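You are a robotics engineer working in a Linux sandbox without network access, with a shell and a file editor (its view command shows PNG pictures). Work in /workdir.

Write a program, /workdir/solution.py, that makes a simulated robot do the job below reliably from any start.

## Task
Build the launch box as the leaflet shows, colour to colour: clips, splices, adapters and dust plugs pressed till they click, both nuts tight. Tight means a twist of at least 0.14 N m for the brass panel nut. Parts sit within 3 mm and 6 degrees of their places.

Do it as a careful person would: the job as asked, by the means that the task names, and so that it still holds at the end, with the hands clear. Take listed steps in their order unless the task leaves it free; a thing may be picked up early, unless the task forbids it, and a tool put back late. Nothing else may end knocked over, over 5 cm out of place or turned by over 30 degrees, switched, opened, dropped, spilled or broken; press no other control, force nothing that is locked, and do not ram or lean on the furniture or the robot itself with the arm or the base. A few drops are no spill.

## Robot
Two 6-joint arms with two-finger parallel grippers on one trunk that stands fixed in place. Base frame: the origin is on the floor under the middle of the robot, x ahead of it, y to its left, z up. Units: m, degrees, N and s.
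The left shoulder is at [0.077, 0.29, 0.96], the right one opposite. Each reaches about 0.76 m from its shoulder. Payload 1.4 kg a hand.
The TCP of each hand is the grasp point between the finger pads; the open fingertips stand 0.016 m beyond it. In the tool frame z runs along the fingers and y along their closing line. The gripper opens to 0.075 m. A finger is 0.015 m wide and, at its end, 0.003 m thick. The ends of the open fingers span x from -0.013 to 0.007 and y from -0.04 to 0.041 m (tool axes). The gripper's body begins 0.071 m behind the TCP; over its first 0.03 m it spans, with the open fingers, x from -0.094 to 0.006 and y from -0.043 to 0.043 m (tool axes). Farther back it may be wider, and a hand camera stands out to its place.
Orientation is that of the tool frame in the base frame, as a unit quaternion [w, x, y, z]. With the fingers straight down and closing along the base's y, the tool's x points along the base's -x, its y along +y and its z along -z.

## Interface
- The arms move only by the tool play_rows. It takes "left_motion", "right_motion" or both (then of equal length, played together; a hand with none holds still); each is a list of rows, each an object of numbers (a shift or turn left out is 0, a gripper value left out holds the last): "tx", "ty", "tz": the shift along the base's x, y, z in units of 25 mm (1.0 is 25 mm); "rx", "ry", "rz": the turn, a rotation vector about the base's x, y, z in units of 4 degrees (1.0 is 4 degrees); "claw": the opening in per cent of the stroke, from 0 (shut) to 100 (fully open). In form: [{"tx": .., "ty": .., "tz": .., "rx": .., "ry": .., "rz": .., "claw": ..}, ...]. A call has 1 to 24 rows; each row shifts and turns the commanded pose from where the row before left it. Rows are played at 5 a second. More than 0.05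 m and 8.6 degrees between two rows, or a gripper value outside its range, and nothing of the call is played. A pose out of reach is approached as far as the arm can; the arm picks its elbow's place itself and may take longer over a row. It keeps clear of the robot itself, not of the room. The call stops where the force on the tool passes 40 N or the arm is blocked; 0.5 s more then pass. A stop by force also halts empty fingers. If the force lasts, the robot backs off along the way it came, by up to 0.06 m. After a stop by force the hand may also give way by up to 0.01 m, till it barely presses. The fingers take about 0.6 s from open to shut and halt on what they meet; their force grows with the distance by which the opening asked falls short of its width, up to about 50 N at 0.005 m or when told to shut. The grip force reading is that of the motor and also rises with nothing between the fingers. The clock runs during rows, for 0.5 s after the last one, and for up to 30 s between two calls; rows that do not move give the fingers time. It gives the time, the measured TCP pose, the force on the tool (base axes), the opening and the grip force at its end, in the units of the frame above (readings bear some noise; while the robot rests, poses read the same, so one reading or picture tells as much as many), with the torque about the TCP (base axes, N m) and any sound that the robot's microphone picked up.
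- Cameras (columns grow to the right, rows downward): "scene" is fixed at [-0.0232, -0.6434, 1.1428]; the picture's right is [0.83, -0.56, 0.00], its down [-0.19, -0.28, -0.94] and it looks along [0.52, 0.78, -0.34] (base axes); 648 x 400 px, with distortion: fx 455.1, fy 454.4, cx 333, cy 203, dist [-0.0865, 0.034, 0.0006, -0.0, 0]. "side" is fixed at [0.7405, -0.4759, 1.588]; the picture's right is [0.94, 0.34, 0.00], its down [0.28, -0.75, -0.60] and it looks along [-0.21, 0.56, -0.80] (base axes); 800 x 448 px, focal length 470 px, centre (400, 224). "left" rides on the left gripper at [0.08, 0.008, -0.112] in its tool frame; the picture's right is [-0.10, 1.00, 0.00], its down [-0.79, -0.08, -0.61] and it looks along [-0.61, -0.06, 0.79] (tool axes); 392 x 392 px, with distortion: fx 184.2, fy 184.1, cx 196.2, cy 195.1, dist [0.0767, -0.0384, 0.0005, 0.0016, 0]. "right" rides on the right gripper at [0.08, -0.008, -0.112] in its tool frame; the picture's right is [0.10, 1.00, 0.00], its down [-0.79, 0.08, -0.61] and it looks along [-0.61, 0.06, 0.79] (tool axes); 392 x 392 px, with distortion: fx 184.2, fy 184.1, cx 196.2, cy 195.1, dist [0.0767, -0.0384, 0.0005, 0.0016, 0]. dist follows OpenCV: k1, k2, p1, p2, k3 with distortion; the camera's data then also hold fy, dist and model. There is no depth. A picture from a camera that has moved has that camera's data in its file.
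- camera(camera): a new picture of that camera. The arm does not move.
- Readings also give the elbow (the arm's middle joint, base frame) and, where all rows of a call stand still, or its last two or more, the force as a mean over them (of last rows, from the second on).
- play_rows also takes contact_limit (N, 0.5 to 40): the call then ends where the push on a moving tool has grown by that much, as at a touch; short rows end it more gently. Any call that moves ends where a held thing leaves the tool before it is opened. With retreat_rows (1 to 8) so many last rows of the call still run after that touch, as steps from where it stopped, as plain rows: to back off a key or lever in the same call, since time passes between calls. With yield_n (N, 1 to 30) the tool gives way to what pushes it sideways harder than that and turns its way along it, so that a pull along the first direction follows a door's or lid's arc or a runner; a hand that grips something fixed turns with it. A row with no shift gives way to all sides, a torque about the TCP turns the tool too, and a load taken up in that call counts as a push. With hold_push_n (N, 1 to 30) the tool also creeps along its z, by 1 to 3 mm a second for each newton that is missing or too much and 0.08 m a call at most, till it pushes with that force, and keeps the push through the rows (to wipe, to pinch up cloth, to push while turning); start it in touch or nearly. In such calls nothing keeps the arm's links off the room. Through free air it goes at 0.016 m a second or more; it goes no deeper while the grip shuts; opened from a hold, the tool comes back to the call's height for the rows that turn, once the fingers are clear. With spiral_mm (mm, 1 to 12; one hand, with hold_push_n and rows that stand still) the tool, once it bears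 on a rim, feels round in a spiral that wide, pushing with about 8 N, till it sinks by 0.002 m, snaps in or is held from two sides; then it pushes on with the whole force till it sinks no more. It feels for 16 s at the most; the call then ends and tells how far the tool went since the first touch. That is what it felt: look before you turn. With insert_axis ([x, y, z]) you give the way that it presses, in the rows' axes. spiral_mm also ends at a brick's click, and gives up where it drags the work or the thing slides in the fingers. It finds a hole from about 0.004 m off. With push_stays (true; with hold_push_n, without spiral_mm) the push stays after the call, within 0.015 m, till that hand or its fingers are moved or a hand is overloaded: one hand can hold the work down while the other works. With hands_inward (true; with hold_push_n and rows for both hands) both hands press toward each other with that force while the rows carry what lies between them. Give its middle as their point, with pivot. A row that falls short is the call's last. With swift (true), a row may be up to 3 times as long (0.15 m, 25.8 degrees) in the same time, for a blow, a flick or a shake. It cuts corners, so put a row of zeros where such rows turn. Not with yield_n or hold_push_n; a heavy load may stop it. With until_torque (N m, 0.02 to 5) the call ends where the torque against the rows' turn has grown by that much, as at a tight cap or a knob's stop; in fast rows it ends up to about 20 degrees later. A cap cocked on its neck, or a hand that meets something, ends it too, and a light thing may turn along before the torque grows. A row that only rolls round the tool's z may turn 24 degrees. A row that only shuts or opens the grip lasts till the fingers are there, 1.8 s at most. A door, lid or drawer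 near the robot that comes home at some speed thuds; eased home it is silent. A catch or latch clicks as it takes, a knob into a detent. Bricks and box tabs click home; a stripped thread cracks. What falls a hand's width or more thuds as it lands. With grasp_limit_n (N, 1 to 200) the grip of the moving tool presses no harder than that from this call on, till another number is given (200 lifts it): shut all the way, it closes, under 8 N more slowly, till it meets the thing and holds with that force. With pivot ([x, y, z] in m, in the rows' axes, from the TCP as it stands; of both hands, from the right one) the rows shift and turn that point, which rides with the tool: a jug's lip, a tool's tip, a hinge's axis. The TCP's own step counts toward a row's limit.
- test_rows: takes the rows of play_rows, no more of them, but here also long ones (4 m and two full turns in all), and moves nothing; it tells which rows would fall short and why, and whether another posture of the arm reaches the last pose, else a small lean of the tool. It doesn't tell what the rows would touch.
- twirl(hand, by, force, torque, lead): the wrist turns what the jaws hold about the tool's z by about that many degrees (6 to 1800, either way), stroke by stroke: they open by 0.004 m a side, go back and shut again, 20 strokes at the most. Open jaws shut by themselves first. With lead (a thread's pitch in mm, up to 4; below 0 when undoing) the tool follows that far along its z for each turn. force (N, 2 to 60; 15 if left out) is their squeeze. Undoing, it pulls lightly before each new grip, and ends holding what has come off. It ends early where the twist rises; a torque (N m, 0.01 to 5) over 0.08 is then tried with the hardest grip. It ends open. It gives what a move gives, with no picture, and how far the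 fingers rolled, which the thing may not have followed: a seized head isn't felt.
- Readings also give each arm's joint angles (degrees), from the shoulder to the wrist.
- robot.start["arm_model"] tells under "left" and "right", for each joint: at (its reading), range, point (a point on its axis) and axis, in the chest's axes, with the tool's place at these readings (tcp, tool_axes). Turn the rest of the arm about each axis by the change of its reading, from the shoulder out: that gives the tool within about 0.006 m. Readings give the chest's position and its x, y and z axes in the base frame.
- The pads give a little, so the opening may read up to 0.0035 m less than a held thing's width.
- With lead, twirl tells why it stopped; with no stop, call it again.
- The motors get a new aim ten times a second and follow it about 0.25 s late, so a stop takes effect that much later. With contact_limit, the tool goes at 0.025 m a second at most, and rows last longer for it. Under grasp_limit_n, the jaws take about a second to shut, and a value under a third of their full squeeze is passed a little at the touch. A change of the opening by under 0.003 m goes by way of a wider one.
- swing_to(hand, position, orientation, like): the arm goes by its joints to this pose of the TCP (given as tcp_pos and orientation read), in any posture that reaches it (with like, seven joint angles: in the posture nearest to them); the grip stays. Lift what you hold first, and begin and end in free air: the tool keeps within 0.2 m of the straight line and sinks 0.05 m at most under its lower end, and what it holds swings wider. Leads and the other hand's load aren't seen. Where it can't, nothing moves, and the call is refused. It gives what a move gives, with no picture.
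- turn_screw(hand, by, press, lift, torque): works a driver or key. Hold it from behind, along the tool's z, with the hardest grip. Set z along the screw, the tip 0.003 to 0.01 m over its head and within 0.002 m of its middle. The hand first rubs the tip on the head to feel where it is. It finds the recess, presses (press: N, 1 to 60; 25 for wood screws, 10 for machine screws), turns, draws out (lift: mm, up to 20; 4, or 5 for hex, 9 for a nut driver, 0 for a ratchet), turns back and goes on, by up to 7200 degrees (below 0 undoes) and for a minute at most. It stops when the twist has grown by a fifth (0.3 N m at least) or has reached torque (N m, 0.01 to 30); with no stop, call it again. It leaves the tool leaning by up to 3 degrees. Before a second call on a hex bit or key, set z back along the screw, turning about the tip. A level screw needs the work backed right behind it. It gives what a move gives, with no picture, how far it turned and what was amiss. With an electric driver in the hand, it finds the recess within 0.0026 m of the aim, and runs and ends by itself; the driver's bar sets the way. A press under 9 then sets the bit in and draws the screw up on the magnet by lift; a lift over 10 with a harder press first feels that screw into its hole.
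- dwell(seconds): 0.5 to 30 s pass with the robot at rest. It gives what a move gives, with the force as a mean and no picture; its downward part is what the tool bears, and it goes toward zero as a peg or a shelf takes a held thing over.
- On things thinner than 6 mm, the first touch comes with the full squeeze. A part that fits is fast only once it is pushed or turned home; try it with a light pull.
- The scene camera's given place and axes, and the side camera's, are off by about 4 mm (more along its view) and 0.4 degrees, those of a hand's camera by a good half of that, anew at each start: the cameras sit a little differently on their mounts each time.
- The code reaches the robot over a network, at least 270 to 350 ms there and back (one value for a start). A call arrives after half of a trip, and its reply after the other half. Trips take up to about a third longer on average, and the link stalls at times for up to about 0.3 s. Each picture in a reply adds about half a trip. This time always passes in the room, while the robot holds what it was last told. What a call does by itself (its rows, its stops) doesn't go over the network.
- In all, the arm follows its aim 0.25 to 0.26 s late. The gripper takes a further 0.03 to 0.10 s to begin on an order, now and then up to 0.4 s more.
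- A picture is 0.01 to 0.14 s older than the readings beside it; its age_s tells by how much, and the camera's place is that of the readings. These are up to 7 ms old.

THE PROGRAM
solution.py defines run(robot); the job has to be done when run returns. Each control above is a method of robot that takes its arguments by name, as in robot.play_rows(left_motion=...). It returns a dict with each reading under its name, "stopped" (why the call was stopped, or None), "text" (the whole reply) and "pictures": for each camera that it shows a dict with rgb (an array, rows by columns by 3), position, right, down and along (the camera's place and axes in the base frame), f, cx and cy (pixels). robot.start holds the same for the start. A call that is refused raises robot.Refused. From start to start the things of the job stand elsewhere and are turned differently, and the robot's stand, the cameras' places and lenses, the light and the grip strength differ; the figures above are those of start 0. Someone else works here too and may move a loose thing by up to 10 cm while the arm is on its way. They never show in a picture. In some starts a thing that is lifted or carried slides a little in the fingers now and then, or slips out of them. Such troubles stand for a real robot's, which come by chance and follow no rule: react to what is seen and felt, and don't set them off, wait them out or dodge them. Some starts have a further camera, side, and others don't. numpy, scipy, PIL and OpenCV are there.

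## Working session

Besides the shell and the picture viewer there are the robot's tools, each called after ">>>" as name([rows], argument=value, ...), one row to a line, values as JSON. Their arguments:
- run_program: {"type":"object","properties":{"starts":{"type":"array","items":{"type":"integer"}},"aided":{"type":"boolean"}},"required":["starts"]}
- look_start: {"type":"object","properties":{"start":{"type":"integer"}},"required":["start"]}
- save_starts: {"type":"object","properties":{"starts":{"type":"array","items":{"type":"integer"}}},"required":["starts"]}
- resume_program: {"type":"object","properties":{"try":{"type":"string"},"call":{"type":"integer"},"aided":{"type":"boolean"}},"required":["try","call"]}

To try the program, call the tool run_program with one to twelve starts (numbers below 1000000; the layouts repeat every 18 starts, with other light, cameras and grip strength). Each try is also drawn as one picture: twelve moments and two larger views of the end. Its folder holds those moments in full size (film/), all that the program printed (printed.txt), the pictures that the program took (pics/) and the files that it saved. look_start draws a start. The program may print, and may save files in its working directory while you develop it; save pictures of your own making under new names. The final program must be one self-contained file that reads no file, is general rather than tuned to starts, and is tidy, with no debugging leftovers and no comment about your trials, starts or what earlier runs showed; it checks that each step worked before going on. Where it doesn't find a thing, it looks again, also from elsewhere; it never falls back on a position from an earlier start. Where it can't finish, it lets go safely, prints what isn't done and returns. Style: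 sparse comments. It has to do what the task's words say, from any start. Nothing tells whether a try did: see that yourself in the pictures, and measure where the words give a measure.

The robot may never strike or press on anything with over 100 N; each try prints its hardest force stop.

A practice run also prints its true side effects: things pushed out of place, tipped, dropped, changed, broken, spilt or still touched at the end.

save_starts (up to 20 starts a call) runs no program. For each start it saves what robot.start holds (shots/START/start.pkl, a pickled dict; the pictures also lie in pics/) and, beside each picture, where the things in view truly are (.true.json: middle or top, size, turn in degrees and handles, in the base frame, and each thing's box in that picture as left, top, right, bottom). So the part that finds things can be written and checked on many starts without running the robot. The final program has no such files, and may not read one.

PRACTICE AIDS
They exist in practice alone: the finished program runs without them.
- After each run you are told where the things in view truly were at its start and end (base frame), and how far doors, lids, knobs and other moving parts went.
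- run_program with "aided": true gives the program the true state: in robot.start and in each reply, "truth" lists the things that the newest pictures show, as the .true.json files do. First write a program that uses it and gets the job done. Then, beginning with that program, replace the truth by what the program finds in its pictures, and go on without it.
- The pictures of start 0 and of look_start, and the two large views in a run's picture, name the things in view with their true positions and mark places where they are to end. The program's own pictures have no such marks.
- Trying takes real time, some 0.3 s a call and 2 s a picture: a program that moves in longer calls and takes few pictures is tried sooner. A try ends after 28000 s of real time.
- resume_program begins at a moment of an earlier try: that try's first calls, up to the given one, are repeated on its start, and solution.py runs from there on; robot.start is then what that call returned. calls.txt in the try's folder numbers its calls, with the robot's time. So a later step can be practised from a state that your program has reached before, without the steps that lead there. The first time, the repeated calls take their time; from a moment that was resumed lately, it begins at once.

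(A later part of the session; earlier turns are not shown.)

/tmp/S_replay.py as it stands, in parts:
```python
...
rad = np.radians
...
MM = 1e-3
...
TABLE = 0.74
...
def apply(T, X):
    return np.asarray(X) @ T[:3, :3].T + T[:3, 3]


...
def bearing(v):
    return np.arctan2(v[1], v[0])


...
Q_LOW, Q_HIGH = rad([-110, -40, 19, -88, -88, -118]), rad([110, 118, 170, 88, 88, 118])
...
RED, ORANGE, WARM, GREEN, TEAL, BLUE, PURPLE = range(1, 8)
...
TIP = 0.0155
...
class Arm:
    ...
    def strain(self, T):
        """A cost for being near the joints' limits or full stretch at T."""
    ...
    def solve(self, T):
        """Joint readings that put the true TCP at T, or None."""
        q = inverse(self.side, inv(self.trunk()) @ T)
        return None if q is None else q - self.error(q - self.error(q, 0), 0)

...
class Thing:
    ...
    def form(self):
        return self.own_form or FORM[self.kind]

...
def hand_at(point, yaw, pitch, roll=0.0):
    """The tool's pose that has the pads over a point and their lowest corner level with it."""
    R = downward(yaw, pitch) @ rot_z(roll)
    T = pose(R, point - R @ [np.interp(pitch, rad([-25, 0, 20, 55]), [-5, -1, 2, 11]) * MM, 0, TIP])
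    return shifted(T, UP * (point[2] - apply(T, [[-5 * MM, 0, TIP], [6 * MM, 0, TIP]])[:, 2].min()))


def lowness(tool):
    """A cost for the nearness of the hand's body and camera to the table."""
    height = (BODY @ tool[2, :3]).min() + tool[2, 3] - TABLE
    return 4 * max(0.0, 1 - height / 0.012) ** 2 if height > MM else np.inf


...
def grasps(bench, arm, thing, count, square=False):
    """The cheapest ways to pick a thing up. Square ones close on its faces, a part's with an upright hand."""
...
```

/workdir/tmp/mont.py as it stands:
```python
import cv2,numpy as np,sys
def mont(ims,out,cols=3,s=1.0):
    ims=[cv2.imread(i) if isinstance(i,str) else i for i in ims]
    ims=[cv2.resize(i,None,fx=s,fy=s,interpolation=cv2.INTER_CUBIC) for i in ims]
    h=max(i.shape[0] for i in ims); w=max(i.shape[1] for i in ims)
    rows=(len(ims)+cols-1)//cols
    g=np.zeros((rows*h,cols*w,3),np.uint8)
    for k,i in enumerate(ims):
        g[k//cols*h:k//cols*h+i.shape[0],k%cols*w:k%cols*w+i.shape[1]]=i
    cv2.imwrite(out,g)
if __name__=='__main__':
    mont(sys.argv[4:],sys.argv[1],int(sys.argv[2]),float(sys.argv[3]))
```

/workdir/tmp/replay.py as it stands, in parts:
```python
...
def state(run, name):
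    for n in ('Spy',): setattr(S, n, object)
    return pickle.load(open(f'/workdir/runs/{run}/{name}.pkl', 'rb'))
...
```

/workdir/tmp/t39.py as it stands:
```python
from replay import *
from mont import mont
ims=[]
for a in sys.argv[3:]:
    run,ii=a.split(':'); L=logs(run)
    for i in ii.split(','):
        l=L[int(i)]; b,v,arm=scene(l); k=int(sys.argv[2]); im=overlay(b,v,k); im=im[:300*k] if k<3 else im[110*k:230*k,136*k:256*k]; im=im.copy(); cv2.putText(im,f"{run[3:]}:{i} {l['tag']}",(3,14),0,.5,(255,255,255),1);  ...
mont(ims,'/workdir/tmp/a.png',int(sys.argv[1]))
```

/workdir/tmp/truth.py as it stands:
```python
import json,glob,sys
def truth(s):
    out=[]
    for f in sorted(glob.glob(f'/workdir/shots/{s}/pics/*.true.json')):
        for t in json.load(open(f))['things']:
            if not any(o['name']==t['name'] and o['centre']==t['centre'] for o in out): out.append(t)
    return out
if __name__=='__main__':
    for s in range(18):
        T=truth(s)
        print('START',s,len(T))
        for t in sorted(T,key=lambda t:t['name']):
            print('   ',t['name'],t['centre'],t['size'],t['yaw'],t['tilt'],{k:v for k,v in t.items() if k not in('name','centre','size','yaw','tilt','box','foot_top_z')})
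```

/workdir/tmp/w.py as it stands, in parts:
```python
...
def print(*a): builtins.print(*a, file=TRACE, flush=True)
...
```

```bash
cd /workdir; cat src/c_arm.py; cat tmp/w.py
```

```text
# ---------------------------------------------------------------- arms

STROKE = 0.075
TIP = 0.0155
CHEST = np.array([0.06, 0.0, 0.96])
BACKLASH = rad([0.17, 0.04, 0, 0, 0.05, 0.03])
FRICTION = rad([0.26, 0.85, 0.55, 0.42, 0.35, 0.45])
READY = rad([0, 22, 85, 70, 0, 0])
STIFFNESS = np.array([150, 150, 150, 13, 13, 11])
SCATTER = rad([0.025, 0.09, 0.11, 0.07, 0.07, 0.03])


# Along a finger in the tool's frame: z, the x of its flared edge, its thickness (mm).
FINGER = np.array([(15.5, -5, 2), (0, -19, 4.5), (-20, -37, 11), (-40, -57, 21), (-50, -72, 27), (-58, -96, 33)])


def finger_points():
    out = []
    for z in np.r_[15.5:-1:-3.1, -4:-60:-6]:
        back, thick = (np.interp(-z, -FINGER[:, 0], FINGER[:, i]) for i in (1, 2))
        out += [(x, y, z) for x in np.linspace(back, 6, 4 + int(-back / 9)) for y in (0, thick)]
    one = np.array(out) * MM
    return np.r_[one, one * [1, -1, 1]]


def hand_pieces(width):
    """The corners of the convex pieces that the hand's own camera sees of it."""
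    rings = [np.array([(x, width / MM / 2 + y, z) for x in (back, 6) for y in (0, thick)]) for z, back, thick in FINGER]
    body = np.array(list(itertools.product((-96, 8), (-52, 52), (-56, -100))))
    return [np.r_[a, b] * [1, e, 1] * MM for a, b in zip(rings, rings[1:]) for e in (-1, 1)] + [body * MM]


def body_points():
    body = itertools.product(np.linspace(-96, 8, 7), np.linspace(-46, 46, 7), (-66, -100))
    camera = [(x + 12 * np.cos(a), y, z + 12 * np.sin(a)) for x, z in ((80, -112), (89, -123), (60, -125), (35, -130))
              for y in (-24, -8, 8, 24) for a in np.arange(-1, 4) * np.pi / 6]
    wrist = itertools.product((-80, -8), (-36, 0, 36), (-130, -170))
    return np.array([*body, *camera, *wrist]) * MM


BODY = body_points()
FINGER_PAIR = finger_points()


def hand_points(width):
    side = np.repeat([1, -1], len(FINGER_PAIR) // 2)[:, None] * [0, width / 2, 0]
    return np.r_[FINGER_PAIR + side, BODY]


class Trouble(Exception):
    """A step went wrong in a way that looking again may mend."""


class Rig:
    """Kalman filter over the trunk's lean, each arm's errors and the places of case and panel."""
    SLOT = {'left': np.r_[0:27, 54:57], 'right': np.r_[27:57], 'case': np.r_[57:60], 'panel': np.r_[60:63]}

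    def __init__(self):
        # Per joint: offset, flex under gravity, play under gravity; then the camera's mount and the arm's base.
        mean = np.r_[rad([0] * 6 + [0, .05, .04, .2, .15, 0] + [0, 0, 0, .07, .08, 0] + [0] * 6), 0, 0, -4 * MM]
        spread = np.r_[rad([.5, .7, .8, 2.3, 1.3, 2.3, 0, .025, .07, .1, .2, 0, 0, 0, 0, .07, .04, .05]),
                       [2.2 * MM] * 3, rad([.25] * 3), 7 * MM, 4 * MM, 3 * MM]
        self.x = np.r_[mean, mean, 0, -0.015, 0, np.zeros(6)]
        self.P = np.diag(np.r_[spread, spread, 0.004, 0.006, 0.006, np.ones(6)] ** 2)

    def place(self, name):
        return flat(*self.x[self.SLOT[name]])

    def reset(self, name, T, shift=0.03, turn=0.2):
        i = self.SLOT[name]
        self.x[i] = T[0, 3], T[1, 3], yaw_of(T)
        self.P[i], self.P[:, i] = 0, 0
        self.P[i, i] = np.array([shift, shift, turn]) ** 2

    def update(self, view, name, M, information):
        """Takes in a sighting M of case or panel; False if it does not fit what is known."""
        arm = view.arm
        i = np.r_[self.SLOT[arm.side], self.SLOT[name]]

        def misfit(v):
            camera = arm.tool_at(view.q, view.lash, v) @ twist(v[33:]) @ arm.mount(v)
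            return untwist(inv(flat(*v[30:33])) @ camera @ M)

        x = self.x
        for _ in range(2):
            r, J = jacobian(misfit, np.r_[x[i], np.zeros(6)], 1e-5)
            noise = J[:, 33:] * np.repeat([0.4 * MM, rad(0.11)], 3)
            H = np.zeros((6, len(x)))
            H[:, i] = J[:, :33]
            S = H @ self.P @ H.T + noise @ noise.T + 4 * np.linalg.inv(information)
            gain = self.P @ H.T @ np.linalg.inv(S)
            surprise = r + H @ (self.x - x)
            x = self.x - gain @ surprise
        if surprise @ np.linalg.solve(S, surprise) > 40:
            return False
        self.x, self.P = x, self.P - gain @ S @ gain.T
        return True


def between(A, B, s):
    return pose(rot(s * rotvec(B[:3, :3] @ A[:3, :3].T)) @ A[:3, :3], A[:3, 3] + s * (B[:3, 3] - A[:3, 3]))


def gap(A, B):
    """Shift and turn from A to B in the base's axes."""
    return np.r_[B[:3, 3] - A[:3, 3], rotvec(B[:3, :3] @ A[:3, :3].T)]


def apart(A, B, shift, degrees):
    return norm(gap(A, B) / np.repeat([shift, rad(degrees)], 3))


class Arm:
    """q holds the joints as read, aim the joints as commanded, tool the true pose of the TCP."""
    WEIGHT = np.array([1 / MM, 1 / MM, 0.6 / MM, 1 / rad(1.6), 1 / rad(1.6), 1 / rad(1.0)])

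    def __init__(self, robot, side, rig):
        self.robot, self.side, self.rig = robot, side, rig
        self.base = shoulder(side)
        self.lash = np.zeros(6)
        self.stiction = FRICTION[:, None] * [-1, 1] - rad([0, 0.2, 0, 0.05, 0, 0])[:, None]
        self.load, self.weight, self.held_width = None, 0.0, 0.0
        self.clicked, self.clear, self.relaxed = False, True, False
        self.q = None
        self.read(robot.start)
        self.aim = self.q
        self.camera = self.reported = inv(forward(side, self.q)) @ View(robot.start['pictures'][side]).T

    def read(self, reply):
        j, e = reply[self.side + '_joint angles'], SIGN[self.side]
        w, *xyz = reply[self.side + '_orientation']
        q = self.fused(rad([e * j[0], j[1], j[3], j[4], e * (j[5] - 90), e * j[6]]),
                       pose(Rotation.from_quat([*xyz, w]).as_matrix(), reply[self.side + '_tcp_pos']))
        if self.q is not None:
            self.lash = np.clip(self.lash - (q - self.q), -BACKLASH, BACKLASH)
        self.q, self.reply = q, reply
        self.width = reply[self.side + '_grip_width']
        self.force = np.array(reply[self.side + '_force'])
        self.listen(reply)

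    def listen(self, reply):
        """A part snaps as it clicks home and pops as it comes out again."""
        for sound in re.findall(r'\b(snap|pop)\b', reply.get('text', '')):
            self.clicked = sound == 'snap'

    def call(self, control, **arguments):
        self.clear = self.relaxed = False
        try:
            self.read(getattr(self.robot, control)(**arguments))
        except self.robot.Refused as refusal:
            raise Trouble(f'{control} was refused: {refusal}')

    @property
    def lag(self):
        """How far each joint's command must lead, backward and forward, to move it."""
        if not self.weight:
            return self.stiction
        return self.stiction + (self.levers(self.load.local)[2] * self.weight / STIFFNESS)[:, None]

    def fused(self, q, T):
        """Joint angles that agree best with their rounded readings and with the tool's pose."""
        weight = 1 / np.repeat([0.07 * MM, rad(0.04)], 3)
        J = tool_jacobian(self.side, q) * weight[:, None]
        return q + np.linalg.solve(J.T @ J + np.eye(6) / rad(0.04) ** 2, J.T @ (gap(forward(self.side, q), T) * weight))

    def error(self, q, lash, x=None):
        x = self.rig.x[Rig.SLOT[self.side]] if x is None else x
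        g = gravity(self.side, q)
        return x[:6] + x[6:12] * g + x[12:18] * np.tanh(g / 0.05) + lash

    def tool_at(self, q, lash, x=None):
        return self.trunk(x) @ forward(self.side, q + self.error(q, lash, x))

    def trunk(self, x=None):
        x = self.rig.x[Rig.SLOT[self.side]] if x is None else x
        return shifted(turned(np.eye(4), x[27:30], CHEST), x[24:27])

    def mount(self, x=None):
        x = self.rig.x[Rig.SLOT[self.side]] if x is None else x
        return self.camera @ twist(x[18:24])

    @property
    def tool(self):
        return self.tool_at(self.q, self.lash)

    def strain(self, T):
        """A cost for being near the joints' limits or full stretch at T."""
        q = inverse(self.side, inv(self.trunk()) @ T)
        if q is not None:
            q = q - self.rig.x[Rig.SLOT[self.side]][:6]
        if slack(q) < 2.5:
            return np.inf
        beyond = np.maximum(Q_LOW - q, q - Q_HIGH)
        return 4 * np.exp(beyond / rad([8, 8, 16, 6, 20, 8])).sum() + 8 * np.exp(beyond[2] / rad(6))

    def within_reach(self, T):
        """T, drawn in by a few millimetres if the arm does not stretch that far."""
        inward = unit((self.base - T[:3, 3]) * [1, 1, 0])
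        for short in np.arange(7) * MM:
            if self.strain(shifted(T, short * inward)) < np.inf:
                return shifted(T, short * inward)
        raise Trouble('a pose is out of reach')

    def above(self, T, height):
        """The pose from which a dip by that height ends at T."""
        q = self.solve(T)
        if q is None:
            raise Trouble('a pose is out of reach')
        return self.tool_at(q + np.eye(6)[1] * height / tool_jacobian(self.side, q)[2, 1], 0)

    def solve(self, T):
        """Joint readings that put the true TCP at T, or None."""
        q = inverse(self.side, inv(self.trunk()) @ T)
        return None if q is None else q - self.error(q - self.error(q, 0), 0)

    def play(self, stops, opening=None, pace=0.04, **options):
        """Commands a run through joint vectors, in rows no longer than pace; returns the last reply."""
        aims, turn = [self.aim], rad(18 if options.get('swift') else 8)
        for q in stops:
            q0 = aims[-1]
            poses = [forward(self.side, q0 + (q - q0) * s) for s in np.linspace(0, 1, 9)]
            steps = np.array([gap(a, b) for a, b in zip(poses, poses[1:])])
            n = int(8 * max(norm(steps[:, :3], axis=1).max() / pace, norm(steps[:, 3:], axis=1).max() / turn)) + 1
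            aims += [q0 + (q - q0) * (k + 1) / n for k in range(n)]
        for first in range(0, len(aims) - 1, 24):
            part = aims[first:first + 25]
            poses = [forward(self.side, q) for q in part]
            rows = [dict(zip(('tx', 'ty', 'tz', 'rx', 'ry', 'rz'), (gap(a, b) / np.repeat([0.025, rad(4)], 3)).tolist()))
                    for a, b in zip(poses, poses[1:])]
            if opening is not None:
                rows[0]['claw'] = float(np.clip(100 * opening / STROKE, 0, 100))
            self.call('play_rows', **{self.side + '_motion': rows}, **options)
            self.aim, reply = part[-1], self.reply
            stop = reply['stopped'] or 'out of reach' in reply['text'] and 'out of reach'
            if stop:
                self.relax()
                if 'until_torque' in options:
                    break
                raise Trouble(f'the {self.side} arm stopped: {stop}')
        return reply

    def grip(self, opening, **options):
        self.play([self.aim], opening, **options)

    def push(self, force):
        self.call('play_rows', **{self.side + '_motion': [{}] * 10}, hold_push_n=force)

    def sweep(self, stops, opening=None, pace=0.04):
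        self.play(stops, opening, pace, **({} if self.load else {'swift': True}))
        for _ in range(3):
            if abs(self.aim - self.q).max() > rad(2.5):
                self.call('dwell', seconds=0.5)
        self.take_up_lash()

    def take_up_lash(self):
        """After a long move each joint trails its aim in the way that it went last."""
        self.lash = -BACKLASH * np.tanh((self.aim - self.q) / rad(0.1))

    def swing(self, aim):
        """Sets the joints' aims exactly, which rows do not."""
        aim, e = np.clip(aim, Q_LOW + rad(0.3), Q_HIGH - rad(0.3)), SIGN[self.side]
        T, a = forward(self.side, aim), np.degrees(aim).tolist()
        *xyz, w = Rotation.from_matrix(T[:3, :3]).as_quat().tolist()
        self.call('swing_to', hand=self.side, position=T[:3, 3].tolist(), orientation=[w, *xyz],
                  like=[e * a[0], a[1], 0.0, a[2], a[3], 90 + e * a[4], e * a[5]])
        self.aim = self.q if self.reply['stopped'] else aim

    def relax(self):
        """Commands the arm to where it is, so that no joint is about to slip."""
        if not self.relaxed:
            self.swing(self.q + self.lag.mean(1))
        self.relaxed = True

    def levers(self, grip=np.eye(4)):
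        points, axes, T = chain(self.side, self.q + self.error(self.q, 0))
        return np.vstack([np.cross(axes, (T @ grip)[:3, 3] - points).T, axes.T])

    def correction(self, goal, grip=np.eye(4), weight=WEIGHT, joints=range(6), later=()):
        """The joint turns that gain more than their stick and slip would cost, and the present miss.

        Joints in later are left for a later move but count as free."""
        J, e = self.levers(grip) * weight[:, None], gap(self.tool @ grip, goal) * weight
        scatter = (norm(J, axis=0) * SCATTER) ** 2
        options = []
        for n in range(len(joints) + 1):
            for free in map(list, itertools.combinations(joints, n)):
                dq = np.zeros(6)
                dq[free + list(later)] = np.linalg.lstsq(J[:, free + list(later)], e, rcond=1e-4)[0]
                rest = e - J @ dq
                beyond = np.maximum(Q_LOW - self.q - dq, self.q + dq - Q_HIGH) + rad(1.5)
                dq[list(later)] = 0
                options.append((rest @ rest + scatter[free].sum() + 1e4 * (beyond[free] > 0).sum(), dq, rest))
        return min(options, key=lambda o: o[0])[1], options[0][2] / weight

    def lead(self, way):
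        return way * np.maximum(way * np.where(way > 0, self.lag[:, 1], self.lag[:, 0]), way * (self.aim - self.q))

    def learn(self, way, before):
        trail = self.aim - self.q - (self.lag - self.stiction)[:, 0]
        for j in np.flatnonzero(way * (self.q - before) > rad(0.05)):
            seen = way[j] * np.clip(way[j] * trail[j], 0.2 * FRICTION[j], 1.8 * FRICTION[j])
            self.stiction[j, int(way[j] > 0)] += 0.3 * (seen - self.stiction[j, int(way[j] > 0)])

    def nudge(self, dq, free_air=True):
        """Turns joints by dq, allowing for friction and backlash; the others keep their aim."""
        way, before = np.sign(dq), self.q
        self.swing(np.where(way, self.q + dq + self.lash + way * BACKLASH + self.lead(way), self.aim))
        if self.reply['stopped']:
            raise Trouble(f"the {self.side} arm stopped: {self.reply['stopped']}")
        if free_air:
            self.learn(way, before)

    def dip(self, depth, grip=np.eye(4), free_air=False):
        """Lowers or lifts by the shoulder alone, along an arc that is known beforehand."""
        self.nudge(np.eye(6)[1] * -depth / self.levers(grip)[2, 1], free_air)

    def touch_down(self, depths):
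        """Dips by one depth after the other till the hand or its load bears on something; tells whether it does."""
        for depth in depths:
            goal = self.tool[2, 3] - depth
            self.dip(depth)
            if self.tool[2, 3] - goal > 2 * MM:
                return True
        return False

    def glide(self, goal, pace=0.012, free_air=True):
        """A straight move, as far as the arm reaches, in which each joint's command leads by its friction."""
        start, before = self.tool, self.q
        d = gap(start, goal)
        n = int(max(norm(d[:3]) / pace, norm(d[3:]) / rad(300 * pace))) + 1
        q, aims, lag = before, [], self.lag
        way = np.sign(self.correction(goal)[0]) if norm(d[:3]) < 0.03 else np.ones(6)
        free = way != 0
        for k in range(n):
            T, last = between(start, goal, (k + 1) / n), q
            for _ in range(4):
                J = tool_jacobian(self.side, q) * self.WEIGHT[:, None] * free
                e = gap(self.tool_at(q, np.where(free, -BACKLASH * way, self.lash)), T) * self.WEIGHT
                step = np.linalg.lstsq(J, e, rcond=1e-4)[0]
                q = np.clip(q + step / max(1, abs(step).max() / 0.1), Q_LOW + rad(1), Q_HIGH - rad(1))
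                way = np.where(q > last, 1, -1) * free
            if norm(gap(self.tool_at(q, 0), T) * self.WEIGHT) > 6:
                break
            lead = np.where(way > 0, lag[:, 1], lag[:, 0])
            if k == 0:
                aims.append(np.where(free, before + 0.8 * lead, self.aim))
            aims.append(np.where(free, np.clip(q + lead, Q_LOW, Q_HIGH), self.aim))
        self.play(aims or [self.aim])
        if free_air:
            self.learn(way, before)

    def roll(self, start, angle, about, **options):
        """Turns the tool from the pose start about an upright axis."""
        steps = np.linspace(0, angle, int(abs(angle) / rad(14 if options.get('swift') else 6)) + 2)
        path = [self.solve(turned(start, UP * a, about)) for a in steps]
        if any(q is None for q in path):
            raise Trouble('no room to turn the wrist')
        path = np.array(path) + (self.q - path[0]) * np.linspace(1, 0, len(path))[:, None] ** 4
        way = np.tanh(np.gradient(path, axis=0) / rad(0.05))
        reply = self.play(path + self.lag.mean(1) + way * (0.4 * np.ptp(self.lag, axis=1) + BACKLASH), **options)
        self.take_up_lash()
        return reply

    def settle(self, goal, grip=np.eye(4), weight=WEIGHT, tolerance=1.0, tries=5, **joints):
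        """Nudges until the weighted miss is within tolerance; returns that miss."""
        for left in range(tries, -1, -1):
            dq, miss = self.correction(goal, grip, weight, **joints)
            if not left or norm(miss * weight) < tolerance or not dq.any():
                return miss
            self.nudge(dq)

    def look(self):
        """A picture taken with the arm at rest."""
        for _ in range(4):
            reply = self.robot.camera(camera=self.side)
            self.listen(reply)
            view = View(reply['pictures'][self.side])
            steady = apart(forward(self.side, self.q) @ self.reported, view.T, 1.4 * MM, 0.45) < 1
            if not steady:
                self.call('dwell', seconds=0.5)
            self.reported = inv(forward(self.side, self.q)) @ view.T
            if steady:
                break
        view.arm, view.q, view.lash, view.width = self, self.q, self.lash, self.width
        self.locate(view)
        return view

    def locate(self, view):
        view.tool = self.tool_at(view.q, view.lash)
        view.T = view.tool @ self.mount()
        view.fingers = view.covered([apply(view.tool, X) for X in hand_pieces(view.width + 1.5 * MM)])
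        view.hand = view.hidden = grown(view.fingers, 3)
# ---- development run
import functools, builtins
TRACE = sys.stdout if 'fake' in os.getcwd() else open('trace.txt', 'w')
def print(*a): builtins.print(*a, file=TRACE, flush=True)
def brief(t):
    if t is None or t.local is None: return '-'
    return '%s/%s(%.0f,%.0f,%.1f y%.0f t%.0f)' % (t.kind, t.hue, *(t.centre[:2] * 1e3), t.lift * 1e3, deg(yaw_of(t.T)), deg(tilt_of(t.T)))
DEPTH = [0]
def traced(name):
    f = getattr(Job, name)
    @functools.wraps(f)
    def g(job, *a, **k):
        r = job.left.robot; t0 = time.process_time()
        args = ' '.join(x.name if isinstance(x, Step) else brief(x) if isinstance(x, Thing) else x.side if isinstance(x, Arm) else 'G(c%.1f p%.0f o%.0f)' % (x.cost, deg(np.arccos(-x.tool[2, 2])), x.opening * 1e3) if isinstance(x, Grasp) else '' for x in a)
        print('%5.0f #%d %s%s %s' % (r.t, r.n, ' ' * DEPTH[0], name, args)); DEPTH[0] += 1
        if name in ('do', 'search', 'set_down', 'shift', 'inspect') and (len(NT) >= MAXT[0] or r.t > MAXT[1]): raise Enough()
        if name == 'do':
            r.tag = a[0].name; save(job, 'st_%d' % r.n)
        try: out = f(job, *a, **k)
        finally: DEPTH[0] -= 1
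        if name == 'inspect': print('         ', ' ' * DEPTH[0], '->', out, brief(a[0]))
        if name == 'take': print('         ', ' ' * DEPTH[0], '-> width %.1f' % (a[0].width * 1e3), 'grip', untwist(inv(a[2].grip) @ a[1].local) / np.repeat([MM, rad(1)], 3))
        if name == 'survey': print('  case', brief(job.bench.case), 'panel', brief(job.bench.panel), '\n  ', ' '.join(brief(p) for p in job.bench.parts + job.bench.fixtures))
        return out
    setattr(Job, name, g)
for n in 'survey bring_case locate inspect take set_down shift clear fit tighten do slide_case'.split(): traced(n)
def register():
    if 'S' not in sys.modules or sys.modules['S'].Job is not Job:
        import types
        m = sys.modules['S'] = types.ModuleType('S'); m.__dict__.update(globals())
        for v in list(globals().values()):
            if isinstance(v, type) and v.__module__ == __name__: v.__module__ = 'S'
def save(job, name):
    register(); r = job.left.robot
    for a in (job.left, job.right): a.robot = None
    try: pickle.dump(job, open(name + '.pkl', 'wb'))
    except Exception as e: print('save failed', e)
    for a in (job.left, job.right): a.robot = r
def touched(job, step, aim, mouth, touches, sunk):
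    arm = job.left; D = inv(mouth) @ touches[-1] @ arm.load.local
    R = touches[-1][:3, :3].T; off = R @ (touches[-1] @ arm.load.local - mouth)[:3, 3] / MM; rd = touches[-1][:3, :3].T @ getattr(job.bench, step.frame).T[:3, :3].T @ unit((arm.tool[:3, 3] - arm.base) * [1, 1, 0])
    print('         touch %d aim' % len(touches), (R @ (aim - mouth)[:3, 3] / MM)[:2], 'at', off[:2], 'out', rd[:2], 'rot', deg(rotvec(D[:3, :3])), 'sunk %.1f' % (sunk / MM), 'F', arm.force, 'J6 %.0f' % deg(arm.q[5]))
Job.touched = touched
def stroked(job, nut, angle, reply): print('         stroke %.0f total %.0f Tz %.2f' % (deg(angle), deg(angle + nut.turned), reply['left_torque'][2]), 'F', np.array(reply['left_force']), (reply['stopped'] or '')[11:40])
Job.stroked = stroked
_dih = Job.depth_in_hand
def dih(job, view, part):
    d = _dih(job, view, part)
    if sys._getframe(1).f_code.co_name == 'fit' and part.kind in SHAPE and abs(d - part.depth) > 2e-3: print('         slid %.1f' % ((d - part.depth) * 1e3), 'pic', view.index)
    return d
Job.depth_in_hand = dih
_ca = Job.came_along
def ca(job, *a):
    out = _ca(job, *a)
    if out: print('         CAME ALONG')
    return out
Job.came_along = ca
def run(robot):
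    r = Spy(robot)
    if RESUME:
        register(); job = pickle.load(open('/workdir/runs/%s/%s.pkl' % RESUME, 'rb')); r.n = int(RESUME[1][3:]); r.t = robot.start.get('time', 0); MAXT[1] += r.t
        for a in (job.left, job.right): a.robot = r
    else: job = Job(r)
    JOB.append(job)
    try: (PLAN or Job.build)(job)
    except Enough: print('ENOUGH')
    except Exception: print(traceback.format_exc())
    finally:
        print('END t %.0f calls %d cpu %.0f pics %d' % (r.t, r.n, time.process_time(), len(LOG)))
        builtins.print('troubles', len(NT), 'last', r.tag)
        pickle.dump(LOG, open('log.pkl', 'wb'))
JOB = []
PLAN = RESUME = None
def overlay(job, view, k=2):
    img = cv2.resize(np.uint8(view.rgb), None, fx=k, fy=k, interpolation=cv2.INTER_CUBIC); b = job.bench
    def dots(uv, c):
        for u, v in (uv + .5) * k - .5: cv2.circle(img, (int(u * 16), int(v * 16)), 10, c, -1, cv2.LINE_AA, 4)
    for f in b.frames:
        try: dots(view.pixel(apply(f.T, visible_edges(view, b.model(f), inv(view.T) @ f.T)[0])), (0, 255, 0))
        except Exception: pass
    for p in b.parts:
        if (p.centre - view.T[:3, 3]) @ view.T[:3, 2] > .03: dots(view.pixel(p.hull), (255, 255, 255) if p.on else (255, 0, 255))
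    return img
_ti = Trouble.__init__
def ti(self, *a):
    _ti(self, *a)
    if JOB and VIEW and sys._getframe(1).f_code.co_name not in ('transfer',):
        if 'fingers' in a[0] or 'slipped' in a[0] or 'go in' in a[0]: JOB[0].active.look()
        NT.append(1); n = JOB[0].left.robot.n; cv2.imwrite('trouble_%d.png' % n, overlay(JOB[0], VIEW[0])[..., ::-1]); save(JOB[0], 'tr_%d' % n)
Trouble.__init__ = ti
VIEW = []; NT = []; MAXT = [10, 3400]
class Enough(Exception): pass
_look2 = Arm.look
def look2(a):
    v = _look2(a); VIEW[:] = [v]; LOG[-1]['tag'] = '%s %s' % (a.robot.tag, sys._getframe(1).f_code.co_name)
    if JOB: LOG[-1]['things'] = [(t.kind, t.hue, t.T.copy(), 'held' if t.held else t.on and t.on.kind) for t in JOB[0].bench.frames + JOB[0].bench.parts]
    return v
Arm.look = look2
_spot = Bench.spot
def spot(b, view, frame, *a, **k):
    out = _spot(b, view, frame, *a, **k)
    if hasattr(view, 'index'): LOG[view.index].setdefault('spot', []).append((frame.kind, out[0], out[1]))
    if out[1] < .68 and sys._getframe(1).f_code.co_name not in ('calibrate', '<genexpr>') and sys._getframe(2).f_code.co_name != 'search': print('            weak %s %.2f pic %d' % (frame.kind, out[1], view.index))
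    return out
Bench.spot = spot
```

```bash
cd /workdir/tmp; python3 t39.py 4 3 033_start45:289,290,291,292 2>&1 | tail -5; grep -n "plug/" ../runs/033_start45/trace.txt | tail -30 | cut -c1-170
```

```text
233: 1877 #1212  inspect plug/4(389,22,0.0 y5 t0)
234:            -> True plug/4(388,23,0.0 y6 t0)
235: 1890 #1217  take left plug/4(388,23,0.0 y6 t0) G(c3.1 p0 o22)
241: 1930 #1248  inspect plug/3(730,10,-0.3 y0 t0)
242:            -> True plug/3(731,9,0.0 y59 t0)
243: 1937 #1252  shift plug/3(731,9,0.0 y59 t0)
244: 1937 #1252   take left plug/3(731,9,0.0 y59 t0) G(c16.6 p58 o31)
249: 1974 #1281  inspect plug/3(732,10,-0.6 y59 t0)
250:            -> False plug/3(732,10,-0.6 y59 t0)
251: 1980 #1285  inspect plug/3(740,33,-3.6 y0 t0)
252:            -> True plug/3(742,32,0.0 y-106 t94)
253: 1986 #1291  shift plug/3(742,32,0.0 y-106 t94)
258: 1996 #1298  inspect plug/3(742,32,0.0 y-106 t94)
259:            -> True plug/3(743,32,0.0 y-105 t94)
260: 2005 #1304  shift plug/3(743,32,0.0 y-105 t94)
265: 2012 #1309  inspect plug/3(743,32,0.0 y-105 t94)
266:            -> True plug/3(742,31,0.0 y-104 t94)
267: 2019 #1313  shift plug/3(742,31,0.0 y-104 t94)
272: 2027 #1318  inspect plug/3(742,31,0.0 y-104 t94)
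273:            -> True plug/3(743,32,0.0 y82 t94)
274: 2034 #1322  shift plug/3(743,32,0.0 y82 t94)
279: 2044 #1329  inspect plug/3(743,32,0.0 y82 t94)
280:            -> True plug/3(742,32,0.0 y-105 t94)
281: 2052 #1335  shift plug/3(742,32,0.0 y-105 t94)
286: 2060 #1340  inspect plug/3(742,32,0.0 y-105 t94)
287:            -> True plug/3(742,32,0.0 y-105 t94)
288: 2066 #1344  shift plug/3(742,32,0.0 y-105 t94)
293: 2074 #1349  inspect plug/3(742,32,0.0 y-105 t94)
294:            -> True plug/3(742,32,0.0 y-106 t94)
295: 2081 #1353  shift plug/3(742,32,0.0 y-106 t94)
```

View /workdir/tmp/a.png

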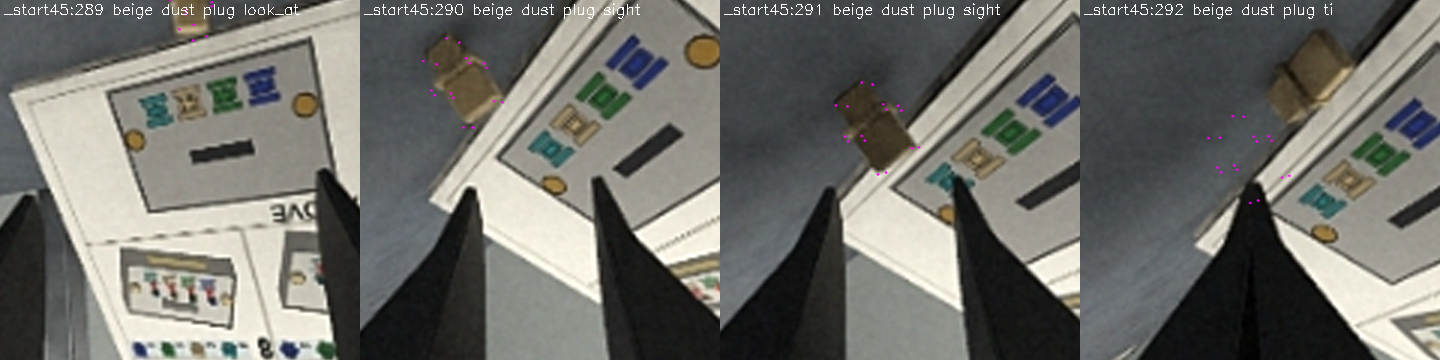

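```bash
cd /workdir/tmp; cat t66.py; python3 t66.py 033_start45 1252 1280 plug 2>&1 | tail -12 | cut -c1-260; sed -n 244,249p ../runs/033_start45/trace.txt | cut -c1-200; awk '$1>=1252 && $1<=1280' ../runs/033_start45/calls.txt | cut -c1-200 | head -40; cat replay.py | head -80
```

```text
from replay import *
run,a,b=sys.argv[1],int(sys.argv[2]),int(sys.argv[3]); L=logs(run)
for i,l in enumerate(L):
    if a<=l['n']<=b:
        tr=[(t['name'].split()[-1],np.array(t['centre'])*1e3,t['yaw'],t['tilt']) for t in l['truth'] or [] if any(k in t['name'] for k in sys.argv[4].split(','))]
        print(i,'#%d'%l['n'],l['tag'].split()[-1],'tip',(apply(l['tool'],[0,0,TIP])*1e3).round(1),[(k,round(float(s),2)) for k,M,s in l.get('spot',[])],' '.join('%s(%.0f,%.0f,%.0f y%.0f t%.0f)'%(n,*c,y,t) for n,c,y,t in tr))
289 #1252 look_at tip [680.2  23.8 827.2] [] plug(418,334,810 y-87 t0) plug(420,298,810 y-87 t0) plug(727,5,750 y53 t0)
290 #1257 sight tip [731.    8.3 787.2] [] plug(418,334,810 y-87 t0) plug(420,298,810 y-87 t0) plug(727,5,750 y53 t0)
291 #1263 sight tip [732.1   0.1 766.7] [] plug(418,334,810 y-87 t0) plug(420,298,810 y-87 t0) plug(727,5,750 y53 t0)
292 #1276 ti tip [730.3   4.8 759.3] [] plug(418,334,810 y-87 t0) plug(420,298,810 y-87 t0) plug(739,27,746 y-103 t93)
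 1937 #1252   take left plug/3(731,9,0.0 y59 t0) G(c16.6 p58 o31)
Trying again: the fingers have missed the plug.
 1970 #1279 do beige dust plug
 1970 #1279  bring_case 
 1970 #1279   locate case/None(461,285,0.0 y-86 t0)
 1974 #1281  inspect plug/3(732,10,-0.6 y59 t0)
1252 1937.0 s camera
1253 1940.5 s play_rows
1254 1941.8 s dwell
1255 1943.2 s dwell
1256 1944.5 s dwell
1257 1944.8 s camera
1258 1946.3 s play_rows
1259 1947.9 s play_rows
1260 1949.1 s swing_to
1261 1950.1 s swing_to
1262 1951.2 s swing_to
1263 1951.6 s camera
1264 1952.9 s swing_to
1265 1953.9 s swing_to
1266 1955.0 s swing_to
1267 1956.0 s swing_to
1268 1957.1 s swing_to
1269 1958.2 s swing_to
1270 1959.3 s swing_to
1271 1960.3 s swing_to
1272 1961.4 s swing_to
1273 1963.4 s play_rows
1274 1963.8 s camera
1275 1965.3 s dwell
1276 1965.6 s camera
1277 1967.0 s swing_to
1278 1968.6 s play_rows
1279 1970.2 s play_rows
1280 1974.2 s play_rows
import sys, pickle, importlib.util, numpy as np, cv2
sys.path.insert(0,'/workdir/tmp')
from truth import truth
import glob
src='\n\n\n'.join(open(f).read() for f in sorted(glob.glob('/workdir/src/[a-h]_*.py')))
open('/tmp/S_replay.py','w').write(src)
spec = importlib.util.spec_from_file_location('S', '/tmp/S_replay.py'); S = importlib.util.module_from_spec(spec); sys.modules['S'] = S; spec.loader.exec_module(S)
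from S import *
np.set_printoptions(precision=2, suppress=True, linewidth=200)
class R: pass
def load(run):
    L=pickle.load(open(f'/workdir/runs/{run}/log.pkl','rb')); st=pickle.load(open(f'/workdir/runs/{run}/state.pkl','rb'))
    r=R(); r.start=st['start']; job=Job(r); return job,L,st
def mkview(job,l):
    v=View(l['pic']); v.arm=getattr(job,l['h']); v.q,v.lash,v.width=l['q'],l['lash'],l['width']; v.arm.locate(v); return v
def all_truth(L,s=None):
    out=[]
    for l in L:
        for t in l.get('truth') or []:
            if not any(o['name']==t['name'] and norm(np.array(o['centre'])-t['centre'])<.01 for o in out): out.append(t)
    return out
def thue(t):
    w=t['name'].split(); return CLASS.get(w[0]) or {'hub':RED,'mechanical':PURPLE}.get(w[0])
class Stub(Arm):
    def __init__(s, tool): s._t = tool; s.load = None
    tool = property(lambda s: s._t)
def logs(run): return pickle.load(open(f'/workdir/runs/{run}/log.pkl','rb'))
def scene(l):
    v = View(l['pic']); v.T, v.tool, v.width = l['T'], l['tool'], l['width']
    v.fingers = v.covered([apply(v.tool, X) for X in hand_pieces(v.width + 1.5 * MM)]); v.hand = v.hidden = grown(v.fingers, 3)
    b = Bench(); arm = Stub(v.tool); v.arm = arm
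    for kind, hue, T, on in l['things']:
        t = getattr(b, kind) if kind in ('case', 'panel') else Thing(kind, hue); t.known = True
        if kind not in ('case', 'panel'): b.parts.append(t)
        t.on = arm if on == 'held' else getattr(b, on) if on else None
        t.local = T if t.on is None else inv(v.tool if on == 'held' else t.on.T) @ T
        if on == 'held': arm.load = t
    return b, v, arm
U6 = np.repeat([MM, rad(1)], 3)
def resurvey(run, verbose=False):
    s = int(run.split('start')[1]); r = R(); r.start = pickle.load(open(f'/workdir/shots/{s}/start.pkl', 'rb')); job = Job(r); b = job.bench; views = []
    L = logs(run); n = next((i for i, l in enumerate(L) if 'things' in l and len(l['things']) > 5), len(L))
    for i, l in enumerate(L[:min(n, 36)]):
        v = mkview(job, l); ok = b.calibrate(v); views.append(v)
        if verbose: print(i, l['h'], l['tag'], ok, [(k, round(sc, 2)) for k, M, sc in l.get('spot', [])])
    for v in views: v.arm.locate(v)
    for f in b.frames: f.put(job.rig.place(f.kind))
    b.chart(views)
    for i, v in enumerate(views):
        old = list(b.parts); b.notice(v)
        for p in b.parts:
            if p not in old: p.born = i
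    return job, views, L
def overlay(b, view, k=2):
    img = cv2.resize(np.uint8(view.rgb), None, fx=k, fy=k, interpolation=cv2.INTER_CUBIC)
    def dots(uv, c):
        for u, v in (uv + .5) * k - .5: cv2.circle(img, (int(u * 16), int(v * 16)), 10, c, -1, cv2.LINE_AA, 4)
    for f in b.frames:
        try: dots(view.pixel(apply(f.T, visible_edges(view, b.model(f), inv(view.T) @ f.T)[0])), (0, 255, 0))
        except Exception: pass
    for p in b.parts:
        if (p.centre - view.T[:3, 3]) @ view.T[:3, 2] > .03: dots(view.pixel(p.hull), (255, 255, 255) if p.on else (255, 0, 255))
    return img[..., ::-1].copy()
def state(run, name):
    for n in ('Spy',): setattr(S, n, object)
    return pickle.load(open(f'/workdir/runs/{run}/{name}.pkl', 'rb'))
def survey(s):
    L = pickle.load(open(f'/tmp/survey{s}.pkl', 'rb')); sc = [scene(l) for l in L]
    return sc[0][0], [x[1] for x in sc], L
```

```bash
cd /workdir/tmp; ls ../runs/033_start45/*.pkl | tr '\n' ' '; cat > t90.py <<'E'
from replay import *
import glob
job=state('033_start45','tr_1276'); b=job.bench
print(np.degrees(Q_LOW),np.degrees(Q_HIGH))
p=[p for p in b.loose if p.hue==WARM][0]; print(p.kind,p.T, p.failed)
print([ (t.kind,t.T[:3,3],t.form.size) for t in b.fixtures])
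p.failed=[]
for arm in (job.left,job.right):
    for g in grasps(b,arm,p,12):
        T=g.tool; print(arm.side,'c%.1f pitch %.0f yaw %.0f close-tilt %.0f w %.1f o %.0f strain %.1f low %.1f'%(g.cost,np.degrees(np.arccos(-T[2,2])),np.degrees(bearing(T[:3,2])),np.degrees(np.arcsin(T[2,1])),g.width*1e3,g.opening*1e3,arm.strain(T),lowness(T)),'tip-part',((apply(T,[0,0,TIP])-p.T[:3,3])*1e3).round(1),np.degrees(arm.solve(T)).round(0))
arm=job.left
for h in (2,4,6,8,10,12,14,16):
  out=[]
  for roll in (0,18,35):
    best=None
    for pitch in range(40,70):
        for r in np.arange(.66,.78,.001):
            T=hand_at(arm.base*[1,1,0]+[r,0,TABLE+h*MM],0,rad(pitch),rad(roll))
            if lowness(T)<np.inf and arm.strain(T)<np.inf and (best is None or r>best[0]): best=(round(r,3),pitch,round(arm.strain(T),1))
    out.append(best)
  print(h,out)
E
python3 t90.py; grep -h -A3 -E "take (left|right) .*p(5[0-9]|6[0-9]) " ../runs/03[0-3]*/trace.txt | grep -E "take|width|Trying" | cut -c1-130 | head -70
```

```text
../runs/033_start45/log.pkl ../runs/033_start45/st_1038.pkl ../runs/033_start45/st_1117.pkl ../runs/033_start45/st_1180.pkl ../runs/033_start45/st_1248.pkl ../runs/033_start45/st_1279.pkl ../runs/033_start45/st_1294.pkl ../runs/033_start45/st_1307.pkl ../runs/033_start45/st_1316.pkl ../runs/033_start45/st_1325.pkl ../runs/033_start45/st_1338.pkl ../runs/033_start45/st_1347.pkl ../runs/033_start45/st_182.pkl ../runs/033_start45/st_208.pkl ../runs/033_start45/st_245.pkl ../runs/033_start45/st_313.pkl ../runs/033_start45/st_369.pkl ../runs/033_start45/st_397.pkl ../runs/033_start45/st_481.pkl ../runs/033_start45/st_557.pkl ../runs/033_start45/st_686.pkl ../runs/033_start45/st_818.pkl ../runs/033_start45/st_851.pkl ../runs/033_start45/st_895.pkl ../runs/033_start45/st_966.pkl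 ../runs/033_start45/tr_1276.pkl ../runs/033_start45/tr_837.pkl [-110.  -40.   19.  -88.  -88. -118.] [110. 118. 170.  88.  88. 118.]
plug [[ 0.52 -0.86  0.    0.73]
 [ 0.86  0.52  0.    0.01]
 [ 0.    0.    1.    0.74]
 [ 0.    0.    0.    1.  ]] [array([[-0.07,  0.68,  0.73,  0.72],
       [ 0.72,  0.54, -0.44,  0.01],
       [-0.69,  0.49, -0.53,  0.76],
       [ 0.  ,  0.  ,  0.  ,  1.  ]])]
[('tray', array([0.42, 0.09, 0.74]), array([0.07, 0.06, 0.01])), ('leaflet', array([0.83, 0.1 , 0.74]), array([0.11, 0.43, 0.05])), ('tray', array([ 0.56, -0.08,  0.74]), array([0.09, 0.16, 0.01]))]
left c16.9 pitch 58 yaw -31 close-tilt 29 w 11.3 o 31 strain 4.7 low 1.3 tip-part [-1.9 -6.7 16.2] [-25.  88.  27.   7.   6.  40.]
left c18.8 pitch 58 yaw -31 close-tilt 29 w 11.3 o 31 strain 2.9 low 1.3 tip-part [-4.7 -5.5 16.2] [-25.  85.  31.   5.   6.  40.]
left c24.2 pitch 58 yaw -31 close-tilt 29 w 11.3 o 31 strain 2.0 low 1.3 tip-part [-7.4 -4.3 16.2] [-25.  83.  35.   3.   6.  40.]
left c25.1 pitch 56 yaw -31 close-tilt 28 w 11.3 o 31 strain 4.4 low 0.1 tip-part [-7.2 -4.4 16.1] [-25.  87.  27.  10.   6.  40.]
2 [(np.float64(0.714), 55, np.float64(8.3)), (np.float64(0.712), 54, np.float64(7.9)), (np.float64(0.721), 56, np.float64(7.7))]
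4 [(np.float64(0.714), 55, np.float64(8.0)), (np.float64(0.715), 55, np.float64(7.6)), (np.float64(0.721), 56, np.float64(7.3))]
6 [(np.float64(0.717), 56, np.float64(7.3)), (np.float64(0.715), 55, np.float64(7.4)), (np.float64(0.724), 57, np.float64(7.3))]
8 [(np.float64(0.72), 57, np.float64(6.9)), (np.float64(0.718), 56, np.float64(6.9)), (np.float64(0.727), 58, np.float64(7.4))]
10 [(np.float64(0.723), 58, np.float64(6.7)), (np.float64(0.721), 57, np.float64(6.6)), (np.float64(0.727), 58, np.float64(7.0))]
12 [(np.float64(0.723), 58, np.float64(6.4)), (np.float64(0.722), 57, np.float64(8.8)), (np.float64(0.73), 59, np.float64(7.3))]
14 [(np.float64(0.727), 59, np.float64(8.7)), (np.float64(0.725), 58, np.float64(8.5)), (np.float64(0.733), 60, np.float64(7.7))]
16 [(np.float64(0.73), 60, np.float64(8.6)), (np.float64(0.728), 59, np.float64(8.4)), (np.float64(0.736), 61, np.float64(8.3))]
  444 #325  take right adapter/3(707,4,0.0 y84 t0) G(c7.1 p56 o32)
            -> width 12.3 grip [ 0.    1.29 -1.36  0.23  0.   -0.  ]
  529 #370  take right adapter/6(715,-73,0.0 y54 t0) G(c5.4 p52 o30)
            -> width 10.5 grip [-1.4   0.    2.22  0.   -0.26  0.  ]
  432 #311  take left clip/1(708,70,0.0 y-4 t0) G(c3.4 p52 o40)
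            -> width 22.7 grip [-0.84  0.5  -0.91 -0.38  0.29 -0.36]
  274 #188  take left splice/7(693,27,0.0 y44 t0) G(c8.8 p52 o55)
Trying again: the fingers have missed the splice.
  303 #210  take left splice/7(711,30,0.0 y17 t0) G(c13.8 p54 o35)
Trying again: the fingers have missed the splice.
  340 #235  take left splice/7(713,28,0.0 y17 t0) G(c19.6 p54 o35)
            -> width 4.0 grip [-1.18  0.   -2.91  0.    1.45  0.  ]
  390 #305  take left plug/3(729,12,0.0 y55 t0) G(c17.7 p58 o30)
Trying again: the plug is not where it was.
  482 #366  take left plug/3(684,83,0.0 y63 t103) G(c9.0 p53 o30)
Trying again: the fingers have missed the plug.
  536 #412  take left plug/3(694,89,0.0 y120 t103) G(c7.9 p54 o29)
            -> width 11.0 grip [ 0.   -0.93  1.98  0.98 -0.   -0.  ]
  436 #328  take left plug/3(728,12,0.0 y56 t0) G(c16.6 p58 o30)
Trying again: the plug is not where it was.
  460 #348  take left plug/3(728,12,0.0 y55 t0) G(c16.4 p58 o30)
Trying again: the plug is not where it was.
  482 #365  take left plug/3(727,12,0.0 y58 t0) G(c15.4 p56 o31)
Trying again: the plug is not where it was.
  529 #406  take left plug/3(731,11,0.0 y53 t0) G(c18.8 p58 o30)
Trying again: the plug is not where it was.
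  551 #424  take left plug/3(728,12,0.0 y52 t0) G(c14.6 p58 o30)
Trying again: the plug is not where it was.
  681 #502   take left clip/1(708,73,0.0 y-1 t0) G(c3.4 p52 o40)
             -> width 22.7 grip [ 0.49 -0.32 -0.92 -0.2  -0.43 -0.02]
 4477 #3097   take left plug/4(321,-202,0.0 y70 t103) G(c5.8 p53 o29)
             -> width 10.8 grip [-0.    0.42 -0.79 -0.24 -0.   -0.  ]
  624 #467   take left splice/7(691,27,0.0 y44 t0) G(c8.6 p52 o55)
Trying again: the fingers have missed the splice.
  654 #488   take left splice/7(689,24,0.0 y19 t0) G(c9.1 p52 o35)
             -> width 5.6 grip [ 2.03 -0.   -1.92  0.   -0.29  0.  ]
 1030 #820  take left panel/None(742,486,0.0 y-90 t0) G(c17.3 p58 o75)
            -> width 65.3 grip [ 1.4  -0.59  0.63 -0.23 -0.64 -0.5 ]
 1050 #638   take left nut/3(480,-244,0.0 y0 t0) G(c3.6 p52 o37)
Trying again: the nut is not where it was.
 2328 #1480   take left plug/5(414,-146,0.0 y-39 t103) G(c6.7 p53 o29)
             -> width 12.0 grip [-0.   -1.45 -0.27  0.9   0.    0.  ]
 1875 #1156   take right adapter/3(457,26,6.0 y-173 t90) G(c3.9 p53 o29)
             -> width 12.4 grip [ 0.   -1.66  1.19  0.22  0.    0.  ]
 1555 #999   take left adapter/3(632,-89,0.0 y118 t0) G(c4.2 p54 o31)
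             -> width 10.5 grip [ 0.17  0.    0.91  0.   -0.06 -0.  ]
 2521 #1798   take left plug/3(397,465,0.0 y160 t103) G(c5.6 p53 o27)
             -> width 12.1 grip [-0.   -1.15 -0.83  0.2   0.    0.  ]
  679 #441   take left clip/1(703,247,0.0 y2 t0) G(c5.1 p53 o40)
             -> width 22.6 grip [-1.35 -1.08 -2.43 -0.57  0.67  0.6 ]
 1338 #818   take right adapter/6(713,-75,0.0 y53 t0) G(c5.3 p52 o30)
             -> width 10.5 grip [-1.25  0.    0.26  0.    0.39  0.  ]
 1501 #931   take right adapter/3(703,9,0.0 y85 t0) G(c7.3 p56 o32)
             -> width 12.4 grip [-0.    2.71 -0.39  0.79  0.   -0.  ]
 1821 #1122   take right adapter/3(679,-23,0.0 y47 t0) G(c3.1 p54 o27)
             -> width 10.5 grip [-0.57 -0.   -0.78  0.   -0.13 -0.  ]
 2037 #1268   take left plug/6(384,-172,0.0 y-17 t103) G(c8.6 p53 o29)
Trying again: the fingers do not get down beside the plug.
 2079 #1289   take left plug/6(384,-172,0.0 y-18 t103) G(c13.8 p53 o29)
Trying again: the fingers do not get down beside the plug.
 2358 #1596   take left plug/5(342,51,0.0 y76 t103) G(c5.9 p53 o27)
             -> width 12.0 grip [-0.   -1.24 -0.29  0.43 -0.    0.  ]
 1378 #815   take left adapter/6(676,-28,0.0 y161 t0) G(c3.4 p54 o27)
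             -> width 10.6 grip [-0.19  0.   -1.07 -0.    0.43  0.  ]
 1613 #1061   take left adapter/3(464,26,0.0 y19 t90) G(c8.4 p53 o35)
Trying again: the fingers have missed the adapter.
  697 #485   take left panel/None(743,488,0.0 y-90 t0) G(c11.1 p58 o75)
             -> width 65.8 grip [-0.13 -1.75  4.4   0.    2.58 -2.87]
 1843 #1188   take right plug/4(735,-77,0.0 y70 t0) G(c8.4 p56 o27)
             -> width 4.9 grip [-1.07 -0.   -0.83  0.   -0.28  0.  ]
```

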